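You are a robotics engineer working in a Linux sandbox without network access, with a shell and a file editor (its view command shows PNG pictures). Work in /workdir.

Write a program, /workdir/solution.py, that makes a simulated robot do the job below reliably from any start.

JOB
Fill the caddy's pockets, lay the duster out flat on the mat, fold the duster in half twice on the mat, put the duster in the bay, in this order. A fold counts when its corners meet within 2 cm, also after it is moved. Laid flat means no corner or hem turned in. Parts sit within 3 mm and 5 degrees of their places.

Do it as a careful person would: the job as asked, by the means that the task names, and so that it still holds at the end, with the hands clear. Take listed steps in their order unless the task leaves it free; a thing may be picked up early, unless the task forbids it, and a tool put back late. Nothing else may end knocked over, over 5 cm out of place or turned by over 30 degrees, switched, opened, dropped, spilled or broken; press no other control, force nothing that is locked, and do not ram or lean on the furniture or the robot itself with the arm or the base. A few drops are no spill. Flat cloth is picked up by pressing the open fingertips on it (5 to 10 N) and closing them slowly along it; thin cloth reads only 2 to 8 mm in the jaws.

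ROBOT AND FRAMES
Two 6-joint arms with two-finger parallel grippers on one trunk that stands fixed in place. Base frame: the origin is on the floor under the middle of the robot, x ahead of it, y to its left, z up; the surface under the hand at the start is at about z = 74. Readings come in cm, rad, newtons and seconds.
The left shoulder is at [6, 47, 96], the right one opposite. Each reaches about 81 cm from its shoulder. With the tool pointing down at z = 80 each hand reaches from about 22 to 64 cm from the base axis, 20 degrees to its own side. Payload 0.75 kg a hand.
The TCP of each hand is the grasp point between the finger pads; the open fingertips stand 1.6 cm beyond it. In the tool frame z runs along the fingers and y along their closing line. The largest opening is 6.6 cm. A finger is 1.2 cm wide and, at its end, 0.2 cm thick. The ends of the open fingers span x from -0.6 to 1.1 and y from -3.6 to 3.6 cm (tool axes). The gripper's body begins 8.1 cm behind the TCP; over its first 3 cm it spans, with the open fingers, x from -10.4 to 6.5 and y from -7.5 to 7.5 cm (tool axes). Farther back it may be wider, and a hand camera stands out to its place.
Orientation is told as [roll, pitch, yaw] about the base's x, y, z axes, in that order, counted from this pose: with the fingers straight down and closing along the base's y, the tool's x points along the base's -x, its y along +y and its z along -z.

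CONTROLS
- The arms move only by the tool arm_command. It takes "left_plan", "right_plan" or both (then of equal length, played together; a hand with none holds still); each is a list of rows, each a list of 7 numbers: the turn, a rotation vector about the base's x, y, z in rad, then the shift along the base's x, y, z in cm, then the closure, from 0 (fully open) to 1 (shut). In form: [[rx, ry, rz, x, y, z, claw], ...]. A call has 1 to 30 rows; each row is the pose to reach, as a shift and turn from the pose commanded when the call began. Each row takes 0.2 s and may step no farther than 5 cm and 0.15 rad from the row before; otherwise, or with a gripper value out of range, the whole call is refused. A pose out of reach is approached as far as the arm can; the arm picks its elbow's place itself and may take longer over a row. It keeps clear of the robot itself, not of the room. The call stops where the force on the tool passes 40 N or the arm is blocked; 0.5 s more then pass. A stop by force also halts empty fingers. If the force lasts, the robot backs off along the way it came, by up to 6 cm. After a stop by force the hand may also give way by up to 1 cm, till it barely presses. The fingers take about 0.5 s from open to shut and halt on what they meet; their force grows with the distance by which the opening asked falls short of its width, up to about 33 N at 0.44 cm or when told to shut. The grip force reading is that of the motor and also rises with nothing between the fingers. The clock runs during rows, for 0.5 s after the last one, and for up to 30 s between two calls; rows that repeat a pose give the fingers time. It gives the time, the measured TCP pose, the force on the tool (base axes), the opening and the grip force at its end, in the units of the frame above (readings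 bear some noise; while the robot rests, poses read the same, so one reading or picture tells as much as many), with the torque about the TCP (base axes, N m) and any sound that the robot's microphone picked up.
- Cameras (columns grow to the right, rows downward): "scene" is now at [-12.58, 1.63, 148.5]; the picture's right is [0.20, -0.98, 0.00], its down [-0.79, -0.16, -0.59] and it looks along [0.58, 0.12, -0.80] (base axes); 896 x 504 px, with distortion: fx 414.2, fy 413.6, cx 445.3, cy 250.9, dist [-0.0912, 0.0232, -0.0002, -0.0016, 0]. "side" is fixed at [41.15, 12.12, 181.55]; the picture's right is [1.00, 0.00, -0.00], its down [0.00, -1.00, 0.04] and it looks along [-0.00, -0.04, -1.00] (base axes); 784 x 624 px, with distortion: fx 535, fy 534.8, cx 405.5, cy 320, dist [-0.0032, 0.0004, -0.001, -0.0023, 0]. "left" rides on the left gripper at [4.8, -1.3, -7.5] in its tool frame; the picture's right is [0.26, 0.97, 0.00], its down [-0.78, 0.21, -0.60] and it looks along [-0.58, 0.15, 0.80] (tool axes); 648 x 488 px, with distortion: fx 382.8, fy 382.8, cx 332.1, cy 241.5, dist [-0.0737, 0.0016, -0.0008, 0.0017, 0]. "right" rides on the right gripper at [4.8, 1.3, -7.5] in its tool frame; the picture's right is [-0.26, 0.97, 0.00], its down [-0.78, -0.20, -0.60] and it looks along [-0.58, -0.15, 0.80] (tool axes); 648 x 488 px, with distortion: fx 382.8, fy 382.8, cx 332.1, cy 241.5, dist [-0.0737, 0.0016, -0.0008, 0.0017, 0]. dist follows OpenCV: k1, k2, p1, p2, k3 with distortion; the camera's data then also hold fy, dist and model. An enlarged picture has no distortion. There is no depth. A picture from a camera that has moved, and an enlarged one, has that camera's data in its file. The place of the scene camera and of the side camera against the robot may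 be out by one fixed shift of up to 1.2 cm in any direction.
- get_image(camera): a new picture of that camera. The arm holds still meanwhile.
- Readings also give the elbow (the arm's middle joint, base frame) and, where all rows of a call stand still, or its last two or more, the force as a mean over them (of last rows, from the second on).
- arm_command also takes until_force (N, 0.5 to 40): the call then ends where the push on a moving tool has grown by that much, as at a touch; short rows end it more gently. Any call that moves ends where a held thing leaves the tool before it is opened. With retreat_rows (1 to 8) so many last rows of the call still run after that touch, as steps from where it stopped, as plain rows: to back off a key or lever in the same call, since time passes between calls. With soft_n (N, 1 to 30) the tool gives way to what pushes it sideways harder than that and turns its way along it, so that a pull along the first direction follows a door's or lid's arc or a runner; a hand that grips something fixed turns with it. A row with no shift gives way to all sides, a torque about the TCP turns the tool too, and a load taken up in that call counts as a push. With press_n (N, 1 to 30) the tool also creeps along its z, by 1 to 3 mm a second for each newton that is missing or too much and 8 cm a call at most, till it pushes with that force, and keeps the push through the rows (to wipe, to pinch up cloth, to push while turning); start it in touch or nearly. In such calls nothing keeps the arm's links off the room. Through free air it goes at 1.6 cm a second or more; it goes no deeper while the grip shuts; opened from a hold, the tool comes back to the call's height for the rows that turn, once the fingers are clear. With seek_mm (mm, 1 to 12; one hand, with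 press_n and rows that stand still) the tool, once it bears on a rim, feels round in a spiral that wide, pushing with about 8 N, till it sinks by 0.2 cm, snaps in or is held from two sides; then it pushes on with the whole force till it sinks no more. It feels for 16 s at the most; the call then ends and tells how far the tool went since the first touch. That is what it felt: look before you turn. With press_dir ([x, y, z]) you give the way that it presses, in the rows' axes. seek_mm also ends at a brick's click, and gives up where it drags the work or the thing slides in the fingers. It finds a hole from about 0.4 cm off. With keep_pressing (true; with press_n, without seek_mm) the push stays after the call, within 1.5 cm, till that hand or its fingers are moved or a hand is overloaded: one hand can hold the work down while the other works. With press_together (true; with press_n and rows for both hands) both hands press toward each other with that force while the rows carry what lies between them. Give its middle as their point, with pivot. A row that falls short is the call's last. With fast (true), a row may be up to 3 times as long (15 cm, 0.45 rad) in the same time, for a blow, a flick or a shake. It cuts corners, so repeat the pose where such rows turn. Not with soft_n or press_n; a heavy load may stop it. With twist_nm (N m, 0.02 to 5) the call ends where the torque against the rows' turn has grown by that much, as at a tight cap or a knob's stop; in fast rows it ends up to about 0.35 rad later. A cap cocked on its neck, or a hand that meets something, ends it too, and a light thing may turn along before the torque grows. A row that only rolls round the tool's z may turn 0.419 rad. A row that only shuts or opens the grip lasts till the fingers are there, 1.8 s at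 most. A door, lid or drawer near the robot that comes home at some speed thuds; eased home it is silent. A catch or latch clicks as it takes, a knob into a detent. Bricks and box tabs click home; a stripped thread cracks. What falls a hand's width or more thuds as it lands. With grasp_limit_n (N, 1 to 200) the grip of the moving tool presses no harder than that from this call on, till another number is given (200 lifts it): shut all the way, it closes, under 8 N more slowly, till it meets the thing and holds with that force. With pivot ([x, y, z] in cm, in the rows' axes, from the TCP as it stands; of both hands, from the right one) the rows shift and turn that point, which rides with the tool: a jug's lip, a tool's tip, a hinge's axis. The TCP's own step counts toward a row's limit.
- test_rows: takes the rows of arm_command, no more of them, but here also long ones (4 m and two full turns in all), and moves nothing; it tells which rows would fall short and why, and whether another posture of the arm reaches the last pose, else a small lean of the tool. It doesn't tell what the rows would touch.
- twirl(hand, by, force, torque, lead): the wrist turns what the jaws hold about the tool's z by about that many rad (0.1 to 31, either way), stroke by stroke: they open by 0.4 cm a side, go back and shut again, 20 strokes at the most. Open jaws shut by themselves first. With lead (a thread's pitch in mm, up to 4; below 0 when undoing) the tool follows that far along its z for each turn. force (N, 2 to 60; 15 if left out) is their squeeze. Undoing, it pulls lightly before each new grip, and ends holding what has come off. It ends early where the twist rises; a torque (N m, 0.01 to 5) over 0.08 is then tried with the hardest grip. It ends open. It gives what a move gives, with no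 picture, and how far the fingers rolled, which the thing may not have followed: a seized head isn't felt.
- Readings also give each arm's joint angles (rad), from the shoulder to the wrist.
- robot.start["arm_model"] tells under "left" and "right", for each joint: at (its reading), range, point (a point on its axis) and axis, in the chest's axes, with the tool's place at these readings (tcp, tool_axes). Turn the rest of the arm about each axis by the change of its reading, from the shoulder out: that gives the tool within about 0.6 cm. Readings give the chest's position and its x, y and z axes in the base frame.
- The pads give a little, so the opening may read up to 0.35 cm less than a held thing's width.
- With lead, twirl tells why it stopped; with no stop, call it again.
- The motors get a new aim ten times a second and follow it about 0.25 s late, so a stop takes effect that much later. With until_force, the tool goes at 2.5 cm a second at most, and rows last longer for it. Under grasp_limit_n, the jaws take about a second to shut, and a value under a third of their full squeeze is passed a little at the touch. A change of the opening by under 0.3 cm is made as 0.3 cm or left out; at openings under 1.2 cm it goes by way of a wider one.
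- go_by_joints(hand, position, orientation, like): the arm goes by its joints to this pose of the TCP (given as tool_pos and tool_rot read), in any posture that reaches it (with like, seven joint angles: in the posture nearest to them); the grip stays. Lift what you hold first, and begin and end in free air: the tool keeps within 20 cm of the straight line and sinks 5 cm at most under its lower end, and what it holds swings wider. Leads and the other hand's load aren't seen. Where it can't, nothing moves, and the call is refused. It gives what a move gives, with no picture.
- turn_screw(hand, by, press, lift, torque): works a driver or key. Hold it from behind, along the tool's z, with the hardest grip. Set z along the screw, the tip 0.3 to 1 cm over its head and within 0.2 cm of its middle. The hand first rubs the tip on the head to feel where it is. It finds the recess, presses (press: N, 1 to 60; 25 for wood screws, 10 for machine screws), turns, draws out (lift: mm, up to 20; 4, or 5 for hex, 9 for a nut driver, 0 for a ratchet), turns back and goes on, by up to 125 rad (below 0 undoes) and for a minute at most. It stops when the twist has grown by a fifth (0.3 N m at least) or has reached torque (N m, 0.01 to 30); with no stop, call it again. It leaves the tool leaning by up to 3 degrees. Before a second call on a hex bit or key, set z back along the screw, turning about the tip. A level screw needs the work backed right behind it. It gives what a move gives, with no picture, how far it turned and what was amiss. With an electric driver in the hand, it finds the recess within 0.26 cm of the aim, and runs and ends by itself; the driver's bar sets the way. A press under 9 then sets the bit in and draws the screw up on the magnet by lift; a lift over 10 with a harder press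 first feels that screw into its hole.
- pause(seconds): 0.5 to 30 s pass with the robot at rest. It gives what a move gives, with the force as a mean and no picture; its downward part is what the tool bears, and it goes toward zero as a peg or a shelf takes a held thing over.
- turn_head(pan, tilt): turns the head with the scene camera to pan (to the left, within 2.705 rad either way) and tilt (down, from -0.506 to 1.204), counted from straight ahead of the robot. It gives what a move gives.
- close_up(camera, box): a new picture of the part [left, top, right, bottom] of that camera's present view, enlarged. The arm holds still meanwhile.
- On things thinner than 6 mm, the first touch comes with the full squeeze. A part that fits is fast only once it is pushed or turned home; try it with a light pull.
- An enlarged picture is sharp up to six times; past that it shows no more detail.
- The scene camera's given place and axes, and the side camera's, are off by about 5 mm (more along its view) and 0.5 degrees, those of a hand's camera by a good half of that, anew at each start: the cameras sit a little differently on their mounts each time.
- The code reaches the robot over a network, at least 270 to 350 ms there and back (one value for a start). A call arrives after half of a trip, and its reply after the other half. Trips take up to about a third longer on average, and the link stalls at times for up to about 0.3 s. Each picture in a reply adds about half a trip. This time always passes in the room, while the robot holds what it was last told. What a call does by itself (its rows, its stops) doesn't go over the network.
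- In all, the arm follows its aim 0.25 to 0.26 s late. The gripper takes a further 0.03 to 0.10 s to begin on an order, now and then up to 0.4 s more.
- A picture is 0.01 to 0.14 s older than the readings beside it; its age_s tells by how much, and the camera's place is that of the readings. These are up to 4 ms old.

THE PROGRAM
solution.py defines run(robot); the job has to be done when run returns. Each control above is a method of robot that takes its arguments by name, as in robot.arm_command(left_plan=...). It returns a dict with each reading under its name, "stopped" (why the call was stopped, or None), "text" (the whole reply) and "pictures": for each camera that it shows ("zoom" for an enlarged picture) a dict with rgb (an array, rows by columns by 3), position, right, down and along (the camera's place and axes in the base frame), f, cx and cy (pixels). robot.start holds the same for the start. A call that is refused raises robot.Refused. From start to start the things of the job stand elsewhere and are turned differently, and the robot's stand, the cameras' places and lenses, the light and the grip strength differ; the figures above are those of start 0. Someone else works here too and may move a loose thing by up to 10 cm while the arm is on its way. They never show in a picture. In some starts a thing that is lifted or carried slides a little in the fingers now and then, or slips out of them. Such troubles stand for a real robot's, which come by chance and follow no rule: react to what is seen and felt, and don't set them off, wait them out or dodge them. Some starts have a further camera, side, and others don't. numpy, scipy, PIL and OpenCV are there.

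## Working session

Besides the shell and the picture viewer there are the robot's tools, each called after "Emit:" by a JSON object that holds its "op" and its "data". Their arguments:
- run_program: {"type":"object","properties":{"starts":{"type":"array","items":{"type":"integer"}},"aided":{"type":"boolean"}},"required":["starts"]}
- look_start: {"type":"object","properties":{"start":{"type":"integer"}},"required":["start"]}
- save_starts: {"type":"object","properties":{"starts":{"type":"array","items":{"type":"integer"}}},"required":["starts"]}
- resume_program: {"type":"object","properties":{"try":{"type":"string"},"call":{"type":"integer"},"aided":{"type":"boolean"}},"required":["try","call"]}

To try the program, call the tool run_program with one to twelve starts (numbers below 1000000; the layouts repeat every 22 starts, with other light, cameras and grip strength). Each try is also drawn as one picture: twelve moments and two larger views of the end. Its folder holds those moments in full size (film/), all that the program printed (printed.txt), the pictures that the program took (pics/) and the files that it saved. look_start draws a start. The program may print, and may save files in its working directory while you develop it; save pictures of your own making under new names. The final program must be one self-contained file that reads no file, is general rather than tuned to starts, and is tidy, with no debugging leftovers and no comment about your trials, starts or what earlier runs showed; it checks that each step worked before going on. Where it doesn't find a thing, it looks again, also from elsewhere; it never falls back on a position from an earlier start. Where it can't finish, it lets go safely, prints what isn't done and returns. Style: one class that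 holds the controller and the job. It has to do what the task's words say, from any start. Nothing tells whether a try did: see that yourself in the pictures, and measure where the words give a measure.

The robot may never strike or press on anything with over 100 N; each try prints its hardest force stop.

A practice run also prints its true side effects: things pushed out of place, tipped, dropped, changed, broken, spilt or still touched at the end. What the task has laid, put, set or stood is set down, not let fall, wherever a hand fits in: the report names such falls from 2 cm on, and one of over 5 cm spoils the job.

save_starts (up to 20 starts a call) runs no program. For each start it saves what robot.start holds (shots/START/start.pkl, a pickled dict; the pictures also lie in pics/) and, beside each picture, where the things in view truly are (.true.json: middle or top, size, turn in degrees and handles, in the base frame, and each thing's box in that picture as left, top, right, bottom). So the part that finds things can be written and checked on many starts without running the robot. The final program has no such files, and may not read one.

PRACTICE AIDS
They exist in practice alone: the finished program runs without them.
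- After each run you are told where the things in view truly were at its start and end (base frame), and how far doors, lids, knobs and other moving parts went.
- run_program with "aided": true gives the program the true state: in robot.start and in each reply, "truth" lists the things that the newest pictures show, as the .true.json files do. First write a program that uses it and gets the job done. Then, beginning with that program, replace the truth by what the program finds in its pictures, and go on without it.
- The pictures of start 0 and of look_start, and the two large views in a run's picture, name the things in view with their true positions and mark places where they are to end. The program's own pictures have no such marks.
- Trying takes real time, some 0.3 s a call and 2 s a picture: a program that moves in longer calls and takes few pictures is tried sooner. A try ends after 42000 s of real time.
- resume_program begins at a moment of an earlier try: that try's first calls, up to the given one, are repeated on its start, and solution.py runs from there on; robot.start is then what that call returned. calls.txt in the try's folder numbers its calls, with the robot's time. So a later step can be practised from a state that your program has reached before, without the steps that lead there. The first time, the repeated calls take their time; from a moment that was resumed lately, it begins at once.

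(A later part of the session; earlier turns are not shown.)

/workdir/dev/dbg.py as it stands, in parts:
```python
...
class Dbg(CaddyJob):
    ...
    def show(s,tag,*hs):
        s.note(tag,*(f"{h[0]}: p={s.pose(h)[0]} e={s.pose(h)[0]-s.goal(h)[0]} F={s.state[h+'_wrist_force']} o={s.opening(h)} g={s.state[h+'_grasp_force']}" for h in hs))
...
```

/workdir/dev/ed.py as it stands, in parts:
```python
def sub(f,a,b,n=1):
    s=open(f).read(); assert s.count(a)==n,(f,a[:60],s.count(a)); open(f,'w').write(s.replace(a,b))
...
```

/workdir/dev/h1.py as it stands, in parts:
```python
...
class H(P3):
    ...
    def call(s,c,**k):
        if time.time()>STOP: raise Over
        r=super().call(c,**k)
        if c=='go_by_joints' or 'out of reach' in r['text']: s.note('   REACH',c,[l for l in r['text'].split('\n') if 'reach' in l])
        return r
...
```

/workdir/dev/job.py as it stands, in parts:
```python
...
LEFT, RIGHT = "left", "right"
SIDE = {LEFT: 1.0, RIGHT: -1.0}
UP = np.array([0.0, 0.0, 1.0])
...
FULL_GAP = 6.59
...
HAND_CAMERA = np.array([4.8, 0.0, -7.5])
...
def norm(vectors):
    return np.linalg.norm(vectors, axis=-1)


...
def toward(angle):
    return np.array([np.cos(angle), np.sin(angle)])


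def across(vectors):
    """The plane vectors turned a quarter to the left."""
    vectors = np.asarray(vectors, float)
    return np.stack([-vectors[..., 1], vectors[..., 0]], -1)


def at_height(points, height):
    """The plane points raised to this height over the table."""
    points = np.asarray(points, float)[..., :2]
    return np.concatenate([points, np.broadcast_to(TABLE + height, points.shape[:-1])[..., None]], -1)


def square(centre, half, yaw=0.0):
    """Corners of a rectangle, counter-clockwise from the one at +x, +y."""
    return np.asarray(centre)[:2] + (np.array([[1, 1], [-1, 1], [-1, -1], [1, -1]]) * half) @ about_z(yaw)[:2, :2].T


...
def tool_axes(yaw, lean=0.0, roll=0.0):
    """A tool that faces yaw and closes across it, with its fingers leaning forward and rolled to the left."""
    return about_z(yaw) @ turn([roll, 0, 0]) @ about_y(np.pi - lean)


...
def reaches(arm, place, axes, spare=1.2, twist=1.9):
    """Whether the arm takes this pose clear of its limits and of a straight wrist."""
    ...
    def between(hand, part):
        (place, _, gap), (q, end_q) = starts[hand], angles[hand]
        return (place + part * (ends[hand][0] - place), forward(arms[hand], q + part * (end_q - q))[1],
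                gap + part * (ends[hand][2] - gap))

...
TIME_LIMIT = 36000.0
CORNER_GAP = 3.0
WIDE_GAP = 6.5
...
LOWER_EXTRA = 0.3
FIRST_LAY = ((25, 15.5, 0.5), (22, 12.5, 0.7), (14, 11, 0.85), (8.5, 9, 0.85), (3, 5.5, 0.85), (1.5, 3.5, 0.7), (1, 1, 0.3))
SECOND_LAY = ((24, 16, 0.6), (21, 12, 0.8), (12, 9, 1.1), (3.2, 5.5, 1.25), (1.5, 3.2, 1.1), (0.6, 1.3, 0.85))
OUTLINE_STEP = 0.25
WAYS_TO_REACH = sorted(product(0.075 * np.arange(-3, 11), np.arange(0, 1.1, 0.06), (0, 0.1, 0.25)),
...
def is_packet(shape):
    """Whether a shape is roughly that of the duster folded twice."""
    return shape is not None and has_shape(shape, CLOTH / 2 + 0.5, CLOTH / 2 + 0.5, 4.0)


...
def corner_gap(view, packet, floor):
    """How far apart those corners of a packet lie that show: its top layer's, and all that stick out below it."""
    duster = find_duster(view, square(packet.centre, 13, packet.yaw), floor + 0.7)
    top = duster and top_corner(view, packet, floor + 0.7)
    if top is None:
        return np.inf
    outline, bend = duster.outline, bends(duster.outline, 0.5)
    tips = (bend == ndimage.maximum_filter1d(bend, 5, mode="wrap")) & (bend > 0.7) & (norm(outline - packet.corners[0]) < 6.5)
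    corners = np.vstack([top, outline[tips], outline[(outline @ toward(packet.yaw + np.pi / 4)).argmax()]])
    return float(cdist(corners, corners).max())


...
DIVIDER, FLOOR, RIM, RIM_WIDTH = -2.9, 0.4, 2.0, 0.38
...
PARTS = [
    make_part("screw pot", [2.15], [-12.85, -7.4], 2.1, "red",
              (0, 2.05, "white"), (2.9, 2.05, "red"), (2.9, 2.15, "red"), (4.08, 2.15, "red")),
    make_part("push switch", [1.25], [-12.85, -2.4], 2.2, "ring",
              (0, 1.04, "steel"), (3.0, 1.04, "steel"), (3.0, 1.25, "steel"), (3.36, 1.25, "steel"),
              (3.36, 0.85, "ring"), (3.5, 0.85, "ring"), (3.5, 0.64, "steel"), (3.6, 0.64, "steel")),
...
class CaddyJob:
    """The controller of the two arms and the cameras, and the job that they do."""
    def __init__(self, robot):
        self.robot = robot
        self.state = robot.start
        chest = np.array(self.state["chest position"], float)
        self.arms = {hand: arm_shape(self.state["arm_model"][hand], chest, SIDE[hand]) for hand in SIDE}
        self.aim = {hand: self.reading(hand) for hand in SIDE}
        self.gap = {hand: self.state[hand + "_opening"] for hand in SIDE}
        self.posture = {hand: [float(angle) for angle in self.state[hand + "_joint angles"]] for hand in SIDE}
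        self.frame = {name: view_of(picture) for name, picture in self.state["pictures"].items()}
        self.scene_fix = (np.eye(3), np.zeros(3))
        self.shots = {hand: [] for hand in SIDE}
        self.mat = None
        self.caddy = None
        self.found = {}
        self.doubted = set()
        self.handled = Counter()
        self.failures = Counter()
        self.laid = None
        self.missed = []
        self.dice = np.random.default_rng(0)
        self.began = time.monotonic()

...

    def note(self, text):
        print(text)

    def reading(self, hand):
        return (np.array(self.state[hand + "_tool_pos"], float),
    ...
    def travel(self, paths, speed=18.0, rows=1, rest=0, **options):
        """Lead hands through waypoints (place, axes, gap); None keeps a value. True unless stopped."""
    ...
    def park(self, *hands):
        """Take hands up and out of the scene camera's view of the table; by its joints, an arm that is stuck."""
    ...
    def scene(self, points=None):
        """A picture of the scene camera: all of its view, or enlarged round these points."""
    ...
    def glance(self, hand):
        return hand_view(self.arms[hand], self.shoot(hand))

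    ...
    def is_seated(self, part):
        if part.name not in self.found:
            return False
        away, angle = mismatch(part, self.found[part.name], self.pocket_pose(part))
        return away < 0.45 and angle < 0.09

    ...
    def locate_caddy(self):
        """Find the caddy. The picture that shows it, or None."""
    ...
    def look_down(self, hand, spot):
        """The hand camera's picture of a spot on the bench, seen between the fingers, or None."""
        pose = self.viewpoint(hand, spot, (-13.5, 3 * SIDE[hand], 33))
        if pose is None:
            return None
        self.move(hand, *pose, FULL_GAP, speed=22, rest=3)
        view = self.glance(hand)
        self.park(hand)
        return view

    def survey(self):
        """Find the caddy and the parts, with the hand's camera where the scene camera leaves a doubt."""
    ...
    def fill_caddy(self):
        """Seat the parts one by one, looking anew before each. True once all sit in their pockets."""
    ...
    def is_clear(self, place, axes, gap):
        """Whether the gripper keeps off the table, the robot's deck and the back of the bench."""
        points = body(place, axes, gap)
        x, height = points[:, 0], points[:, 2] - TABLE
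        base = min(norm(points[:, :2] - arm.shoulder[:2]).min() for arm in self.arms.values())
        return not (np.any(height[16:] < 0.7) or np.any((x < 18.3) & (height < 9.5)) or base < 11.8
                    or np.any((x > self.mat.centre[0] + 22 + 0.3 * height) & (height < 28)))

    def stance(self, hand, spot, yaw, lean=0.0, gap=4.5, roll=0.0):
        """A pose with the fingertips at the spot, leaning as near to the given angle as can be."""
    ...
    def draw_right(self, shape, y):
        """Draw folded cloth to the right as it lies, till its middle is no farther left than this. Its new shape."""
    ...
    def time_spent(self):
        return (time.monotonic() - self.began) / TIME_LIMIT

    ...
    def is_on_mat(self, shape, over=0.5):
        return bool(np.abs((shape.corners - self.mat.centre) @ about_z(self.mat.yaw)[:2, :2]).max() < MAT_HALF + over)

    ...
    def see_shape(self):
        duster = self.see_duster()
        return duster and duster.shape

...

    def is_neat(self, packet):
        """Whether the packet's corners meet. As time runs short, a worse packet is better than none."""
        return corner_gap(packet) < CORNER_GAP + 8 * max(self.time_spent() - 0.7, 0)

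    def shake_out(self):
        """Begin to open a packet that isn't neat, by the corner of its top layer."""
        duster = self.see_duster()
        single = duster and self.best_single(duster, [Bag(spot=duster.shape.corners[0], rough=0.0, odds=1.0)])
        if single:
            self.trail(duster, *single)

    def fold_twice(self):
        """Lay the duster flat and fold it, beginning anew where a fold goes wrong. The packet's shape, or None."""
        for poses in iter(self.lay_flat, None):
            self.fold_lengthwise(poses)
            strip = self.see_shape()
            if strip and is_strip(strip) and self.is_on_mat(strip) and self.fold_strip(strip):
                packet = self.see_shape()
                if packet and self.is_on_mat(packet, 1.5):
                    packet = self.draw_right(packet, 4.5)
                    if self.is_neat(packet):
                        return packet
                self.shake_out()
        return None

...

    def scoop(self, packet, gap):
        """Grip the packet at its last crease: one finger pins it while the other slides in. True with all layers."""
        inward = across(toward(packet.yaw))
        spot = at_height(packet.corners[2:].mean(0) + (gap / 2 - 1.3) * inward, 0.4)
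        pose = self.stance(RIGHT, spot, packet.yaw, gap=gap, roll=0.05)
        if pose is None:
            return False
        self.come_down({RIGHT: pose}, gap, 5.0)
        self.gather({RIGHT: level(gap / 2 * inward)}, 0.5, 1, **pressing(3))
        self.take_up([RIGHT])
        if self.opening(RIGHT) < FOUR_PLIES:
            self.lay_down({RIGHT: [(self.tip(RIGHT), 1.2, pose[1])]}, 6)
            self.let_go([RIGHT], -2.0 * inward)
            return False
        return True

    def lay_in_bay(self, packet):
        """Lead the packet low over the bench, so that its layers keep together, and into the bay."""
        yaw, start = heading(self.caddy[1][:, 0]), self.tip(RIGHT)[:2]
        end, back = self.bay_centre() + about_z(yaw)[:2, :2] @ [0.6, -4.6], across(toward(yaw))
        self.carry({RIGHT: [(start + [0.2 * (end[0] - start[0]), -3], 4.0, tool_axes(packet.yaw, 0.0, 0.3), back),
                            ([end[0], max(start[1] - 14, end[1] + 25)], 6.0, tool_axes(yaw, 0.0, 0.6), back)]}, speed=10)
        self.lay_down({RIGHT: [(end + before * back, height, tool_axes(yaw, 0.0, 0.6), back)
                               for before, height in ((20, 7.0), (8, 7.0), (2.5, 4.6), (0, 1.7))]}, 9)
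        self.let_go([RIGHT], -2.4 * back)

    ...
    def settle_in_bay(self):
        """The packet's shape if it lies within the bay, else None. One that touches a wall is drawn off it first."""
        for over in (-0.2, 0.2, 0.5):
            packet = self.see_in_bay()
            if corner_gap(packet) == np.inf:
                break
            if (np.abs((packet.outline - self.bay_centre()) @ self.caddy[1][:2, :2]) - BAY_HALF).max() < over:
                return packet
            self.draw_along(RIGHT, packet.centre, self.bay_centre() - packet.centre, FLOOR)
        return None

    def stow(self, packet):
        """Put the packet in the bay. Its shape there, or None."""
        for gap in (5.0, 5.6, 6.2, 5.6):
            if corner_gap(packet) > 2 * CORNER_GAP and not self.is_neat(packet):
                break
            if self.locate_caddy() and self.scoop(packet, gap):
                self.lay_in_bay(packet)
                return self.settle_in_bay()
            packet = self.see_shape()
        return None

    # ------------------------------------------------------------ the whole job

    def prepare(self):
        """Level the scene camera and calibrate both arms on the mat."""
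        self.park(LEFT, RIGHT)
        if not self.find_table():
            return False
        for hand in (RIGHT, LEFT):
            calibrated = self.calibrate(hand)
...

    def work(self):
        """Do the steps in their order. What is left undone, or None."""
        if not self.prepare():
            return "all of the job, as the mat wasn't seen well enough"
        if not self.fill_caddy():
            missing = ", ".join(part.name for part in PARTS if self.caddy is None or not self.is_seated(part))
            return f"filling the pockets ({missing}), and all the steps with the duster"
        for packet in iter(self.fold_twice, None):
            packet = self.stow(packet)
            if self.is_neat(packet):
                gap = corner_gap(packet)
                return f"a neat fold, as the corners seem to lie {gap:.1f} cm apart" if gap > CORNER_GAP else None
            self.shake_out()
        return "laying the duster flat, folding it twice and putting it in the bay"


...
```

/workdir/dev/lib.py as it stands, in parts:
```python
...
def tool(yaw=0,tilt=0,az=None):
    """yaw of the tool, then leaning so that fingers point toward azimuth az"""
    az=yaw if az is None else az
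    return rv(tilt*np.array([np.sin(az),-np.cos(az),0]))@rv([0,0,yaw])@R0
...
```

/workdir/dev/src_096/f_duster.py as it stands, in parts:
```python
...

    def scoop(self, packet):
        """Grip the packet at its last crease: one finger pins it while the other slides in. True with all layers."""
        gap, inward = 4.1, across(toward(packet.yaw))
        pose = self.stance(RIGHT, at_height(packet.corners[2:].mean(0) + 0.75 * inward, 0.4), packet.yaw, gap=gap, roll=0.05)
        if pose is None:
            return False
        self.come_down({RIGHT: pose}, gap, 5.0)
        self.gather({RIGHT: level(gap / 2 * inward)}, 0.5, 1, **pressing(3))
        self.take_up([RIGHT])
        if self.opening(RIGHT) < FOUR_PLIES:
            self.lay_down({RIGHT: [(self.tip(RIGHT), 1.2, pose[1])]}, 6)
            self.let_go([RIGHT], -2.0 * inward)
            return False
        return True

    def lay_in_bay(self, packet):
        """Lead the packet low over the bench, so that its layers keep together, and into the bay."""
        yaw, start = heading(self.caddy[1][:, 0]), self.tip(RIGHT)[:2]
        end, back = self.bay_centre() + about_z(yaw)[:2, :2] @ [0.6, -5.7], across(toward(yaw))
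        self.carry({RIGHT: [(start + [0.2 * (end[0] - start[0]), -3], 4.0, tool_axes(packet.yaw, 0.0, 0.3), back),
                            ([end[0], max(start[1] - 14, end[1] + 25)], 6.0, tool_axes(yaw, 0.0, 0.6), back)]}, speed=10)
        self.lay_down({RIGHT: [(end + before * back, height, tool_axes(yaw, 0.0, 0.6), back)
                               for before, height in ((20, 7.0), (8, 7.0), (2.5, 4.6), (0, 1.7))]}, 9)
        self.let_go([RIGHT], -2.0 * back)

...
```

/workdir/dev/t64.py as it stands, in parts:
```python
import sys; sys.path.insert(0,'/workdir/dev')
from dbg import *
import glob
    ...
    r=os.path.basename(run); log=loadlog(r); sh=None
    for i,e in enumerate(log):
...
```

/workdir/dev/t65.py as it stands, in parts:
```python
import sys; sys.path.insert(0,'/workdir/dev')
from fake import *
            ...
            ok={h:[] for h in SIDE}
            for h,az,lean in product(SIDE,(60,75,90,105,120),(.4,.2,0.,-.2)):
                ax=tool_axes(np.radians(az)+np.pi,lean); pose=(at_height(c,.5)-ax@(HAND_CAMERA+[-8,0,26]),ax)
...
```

View /workdir/v/s.png

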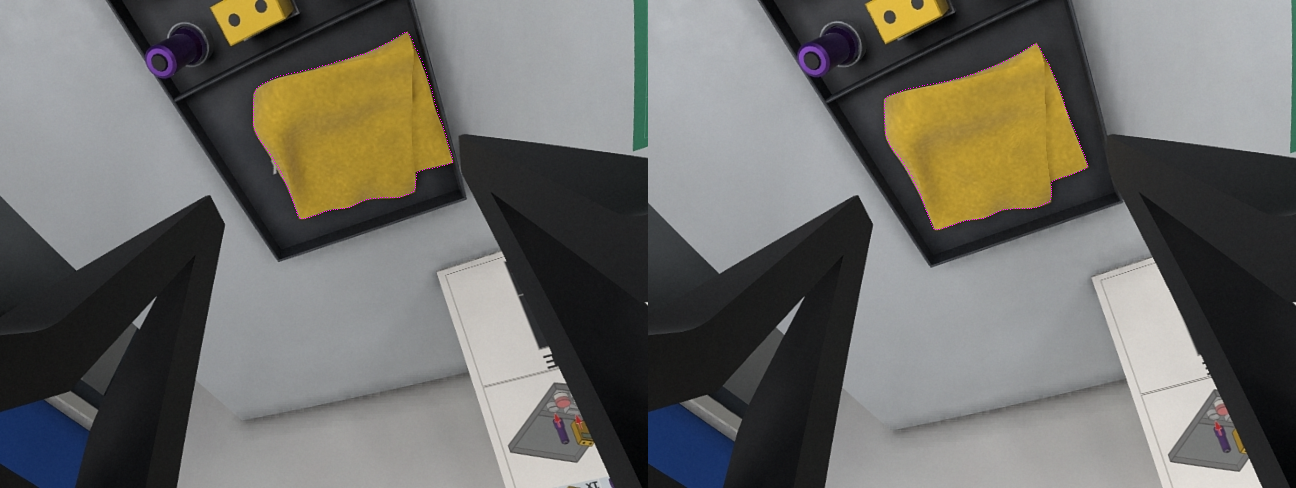

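```bash
cd /workdir; cat > /tmp/e2.py <<'E'
import sys,re; sys.path.insert(0,'/workdir/dev')
from ed import *
sub(B,'''    tips = (bend == ndimage.maximum_filter1d(bend, 5, mode="wrap")) & (bend > 0.7) & (norm(outline - packet.corners[0]) < 6.5)
    corners = np.vstack([top, outline[tips], outline[(outline @ toward(packet.yaw + np.pi / 4)).argmax()]])
''','''    tips = outline[(bend == ndimage.maximum_filter1d(bend, 5, mode="wrap")) & (bend > 0.55)]
    farthest = outline[(outline @ toward(packet.yaw + np.radians([25, 45, 65]))).argmax(0)]
    corners = np.vstack([top, farthest, tips[norm(tips - packet.corners[0]) < 6.5]])
''')
sub(B,'CORNER_GAP = 3.0','CORNER_GAP = 2.3')
between(B,'FIRST_LAY =','OUTLINE_STEP','''# The hands' ways down for the two folds: distance before the crease's place, height, and tilt of the tool.
# The hanging hems have to meet the mat at a shallow angle, or they turn under.
FIRST_LAY = ((25, 15.5, 0.5), (22, 12.5, 0.7), (14, 11, 0.85), (8.5, 9, 0.85), (3, 5.5, 0.85), (1.5, 3.5, 0.7),
             (1, 1, 0.3))
SECOND_LAY = ((29, 16.5, 0.6), (28, 14.8, 0.6), (20, 12.6, 0.8), (11.5, 9.8, 1.05), (3.2, 5.5, 1.25), (1.5, 3.2, 1.1),
              (0.6, 1.3, 0.85))
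''')
between(F,'    def is_neat(self, packet):','    def shake_out(self):','''    def see_corner_gap(self, packet, floor=0.0):
        """How far apart the packet's corners lie, as a hand's camera shows them from beyond its open side."""
        if not is_packet(packet):
            return np.inf
        for side, lean, hand in product(np.radians(np.arange(60, 181, 15)), (0.4, 0.2, 0.0, -0.2), SIDE):
            axes = tool_axes(side + np.pi, lean)
            place = at_height(packet.corners[0], 0.5) - axes @ (HAND_CAMERA + [-8, 0, 26])
            path = [(place + 5 * UP, axes), (place, axes)]
            if all(reaches(self.arms[hand], *pose) and self.is_clear(*pose, FULL_GAP) for pose in path):
                self.travel({hand: path}, speed=22, rest=3)
                view = self.glance(hand)
                self.park(hand)
                return corner_gap(view, packet, floor)
        return corner_gap(self.scene(at_height(square(packet.centre, 13), floor)), packet, floor)

    def is_neat(self, gap):
        """Whether corners this far apart will do. As time runs short, a worse packet is better than none."""
        return gap < CORNER_GAP / max(1 - self.time_spent() ** 4, 0.01)

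''')
sub(F,'''                if packet and self.is_on_mat(packet, 1.5):
                    packet = self.draw_right(packet, 4.5)
                    if self.is_neat(packet):
                        return packet
''','''                if packet and self.is_on_mat(packet, 1.5) and self.is_neat(self.see_corner_gap(packet)):
                    return packet
''')
between(F,'    def scoop(self, packet, gap):','        if pose is None:','''    def scoop(self, packet):
        """Grip the packet at its last crease: one finger pins it while the other slides in. True with all layers."""
        gap, inward = 4.1, across(toward(packet.yaw))
        spot = at_height(packet.corners[2:].mean(0) + 0.75 * inward, 0.4)
        pose = self.stance(RIGHT, spot, packet.yaw, gap=gap, roll=0.05)
''')
sub(F,'[0.6, -4.6]','[0.6, -5.7]'); sub(F,'-2.4 * back','-2.0 * back')
sub(F,'            if corner_gap(packet) == np.inf:','            if not is_packet(packet):')
between(F,'    def stow(self, packet):','    # ------------------------------------------------------------ the whole job','''    def stow(self, packet):
        """Put the packet in the bay. Its shape there, or None."""
        packet = self.draw_right(packet, 4.5)
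        for _ in range(5):
            if not is_packet(packet):
                break
            if self.locate_caddy() and self.scoop(packet):
                self.lay_in_bay(packet)
                return self.settle_in_bay()
            packet = self.see_shape()
        return None

''')
between(F,'    def work(self):',None,'''    def unseated(self):
        """The names of the parts that weren't last seen in their pockets."""
        return ", ".join(part.name for part in PARTS if self.caddy is None or not self.is_seated(part))

    def finish_duster(self):
        """Fold and stow the duster, beginning anew till it lies neatly in the bay. What is left undone, or None."""
        for packet in iter(self.fold_twice, None):
            gap = self.see_corner_gap(self.stow(packet), FLOOR)
            if self.is_neat(gap):
                return f"a neat fold, as the corners seem to lie {gap:.1f} cm apart" if gap > CORNER_GAP else None
            self.shake_out()
        return "laying the duster flat, folding it twice and putting it in the bay"

    def work(self):
        """Do the steps in their order. What is left undone, or None."""
        if not self.prepare():
            return "all of the job, as the mat wasn't seen well enough"
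        if not self.fill_caddy():
            return f"filling the pockets ({self.unseated()}), and all the steps with the duster"
        left_undone = self.finish_duster()
        if left_undone is None and self.survey() and self.unseated():
            return f"keeping the pockets filled ({self.unseated()})"
        return left_undone


def run(robot):
    job = CaddyJob(robot)
    left_undone = job.work()
    job.park(LEFT, RIGHT)
    print(f"Not done: {left_undone}." if left_undone else "The job is done, as far as the cameras show.")
''')
sub(F,'time.monotonic()','time.time()'); sub(D,'time.monotonic()','time.time()')
sub(D,'''    def note(self, text):
        print(text)

''','')
s=open(E).read(); open(E,'w').write(re.sub(r'^ *self\.note\(.*\n','',s,flags=re.M))
E
python3 /tmp/e2.py; python3 dev/build.py; python3 dev/t64.py | cut -c1-62; sed -i 's/(60,75,90,105,120)/range(60,181,15)/' dev/t65.py; python3 dev/t65.py | grep -E "^(0|1|6) bay"; grep -n "note" dev/job.py; awk 'length>120{print FILENAME": "FNR": "length}' src/*.py; sed -n 257,273p src/f_duster.py
```

```text
start1 441 wide high 59  true 4.7 est 6.0 True az 67 el 37 d 2
start1 604 wide high 59  true 2.0 est 1.7 True az 63 el 40 d 2
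start1 629 bay           true 5.9 est 7.1 True az -162 el 57 d
start12 391 wide high 59  true 3.1 est 2.7 True az 66 el 40 d 
start12 419 bay           true 6.4 est 6.4 False az -167 el 56
start12 422 wide bay 130  true 6.4 est 7.4 False az 112 el 48 
start12 565 wide high 59  true 4.3 est 2.0 True az 62 el 38 d 
start13 247 wide high 70  true 2.3 est 3.2 True az 72 el 40 d 
start13 284 bay           true 4.1 est 4.4 True az -180 el 65 
start13 287 wide bay 70   true 4.1 est 4.3 True az 60 el 56 d 
start13 455 wide high 70  true 2.0 est 2.4 True az 70 el 37 d 
start13 479 bay           true 2.5 est 0.4 True az -178 el 61 
start13 482 wide bay 70   true 2.5 est 2.4 True az 62 el 57 d 
start14 582 wide high 59  true 5.0 est 3.1 True az 65 el 33 d 
start16 389 wide high 59  true 2.1 est 1.5 True az 62 el 39 d 
start16 425 bay           true 5.4 est 4.8 True az -172 el 60 
start16 428 wide bay 70   true 5.4 est 4.1 True az 59 el 56 d 
start16 437 bay           true 5.4 est 5.1 True az -174 el 61 
start16 440 wide bay 70   true 5.4 est 4.9 True az 57 el 57 d 
start16 606 wide high 59  true 3.4 est 3.3 True az 65 el 34 d 
start16 703 wide high 59  true 4.3 est 2.0 True az 62 el 38 d 
start19 328 wide high 59  true 4.0 est 3.8 True az 67 el 39 d 
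start19 485 wide high 59  true 2.1 est 3.0 True az 64 el 39 d 
start19 510 bay           true 4.5 est 4.1 True az -177 el 60 
start19 513 wide bay 70   true 4.5 est 4.2 True az 58 el 57 d 
start19 522 bay           true 4.5 est 4.1 True az -177 el 61 
start19 525 wide bay 70   true 4.5 est 4.5 True az 63 el 47 d 
start5 635 wide high 59  true 10.5 est 2.3 True az 62 el 35 d 
start6 415 wide high 59  true 2.8 est 3.2 True az 64 el 38 d 2
start6 441 bay           true 4.3 est 3.4 True az -163 el 60 d
start6 444 wide bay 70   true 4.3 est 3.4 True az 60 el 69 d 2
start6 655 wide high 59  true 2.9 est 3.1 True az 63 el 39 d 2
start9 283 wide high 59  true 2.8 est 3.1 True az 64 el 37 d 2
start9 308 bay           true 2.8 est 0.5 True az -176 el 61 d
start9 311 wide bay 70   true 2.8 est 3.3 True az 65 el 47 d 2
start9 541 wide high 59  true 3.3 est 3.6 True az 65 el 39 d 2
start9 565 bay           true 4.9 est 3.1 True az -172 el 62 d
start9 568 wide bay 70   true 4.9 est 5.4 True az 61 el 45 d 2
start9 726 wide high 59  true 4.6 est 5.0 True az 67 el 36 d 2
start8 414 bay           true 1.8 est 0.6 True az -167 el 56 d
start9 326 bay           true 5.7 est 5.6 True az -178 el 63 d
0 bay [ 64.4  -20.88] L [] R [(150, 0.4, 14), (165, 0.4, 14), (165, 0.2, 16), (180, 0.4, 14)]
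0 bay [ 65.9  -19.38] L [] R [(165, 0.4, 14), (180, 0.4, 14)]
1 bay [ 62.6 -25.4] L [] R [(150, 0.4, 14), (165, 0.4, 14), (165, 0.2, 16), (180, 0.4, 14)]
1 bay [ 64.1 -23.9] L [] R [(150, 0.4, 14), (165, 0.4, 14), (180, 0.4, 14), (180, 0.2, 16)]
6 bay [ 58.57 -30.43] L [] R [(60, -0.2, 18), (75, -0.2, 18), (90, -0.2, 18), (105, 0.0, 17)]
6 bay [ 60.07 -28.93] L [] R [(60, -0.2, 18), (75, -0.2, 18), (90, -0.2, 18), (120, 0.4, 14)]
1354:        """Look at the part from close by, grip it, and note how it sits in the tool. True if it is held."""
src/b_cloth.py: 193: 126
src/b_cloth.py: 234: 123
src/c_parts.py: 7: 121
src/c_parts.py: 8: 151
src/c_parts.py: 45: 131
src/c_parts.py: 46: 128
src/c_parts.py: 71: 121
src/c_parts.py: 111: 128
src/c_parts.py: 119: 121
src/c_parts.py: 137: 122
src/c_parts.py: 149: 128
src/c_parts.py: 153: 128
src/c_parts.py: 156: 128
src/c_parts.py: 237: 140
src/c_parts.py: 261: 124
src/c_parts.py: 269: 130
src/e_caddy.py: 228: 125
src/e_caddy.py: 239: 121
src/f_duster.py: 21: 123
src/f_duster.py: 31: 121
src/f_duster.py: 162: 127
src/f_duster.py: 164: 123
src/f_duster.py: 236: 125
src/f_duster.py: 291: 127
src/f_duster.py: 341: 123
src/f_duster.py: 343: 121
src/f_duster.py: 392: 124
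src/f_duster.py: 572: 121
            hold = self.pinch_pair(duster, {LEFT: a, RIGHT: b}) if best is None or merit > best.merit else None
            if hold:
                hold.merit = merit - 0.02 * sum(max(cost - 3.5, 0) for cost in hold.costs)
                hold.way = np.sign((duster.centre - a.spot) @ across(a.spot - b.spot))
                if best is None or hold.merit > best.merit:
                    best = hold
        return best

    def best_single(self, duster, tips):
        """The tip that is most likely a corner, as a hand and its pinch."""
        for tip in sorted(tips, key=lambda tip: -tip.odds - 0.02 * norm(tip.spot - duster.centre)):
            for hand in SIDE:
                grip = self.pinch_near(hand, duster, tip, heading(tip.spot - self.arms[hand].shoulder[:2]))
                if grip:
                    return hand, grip.pose
        return None
```

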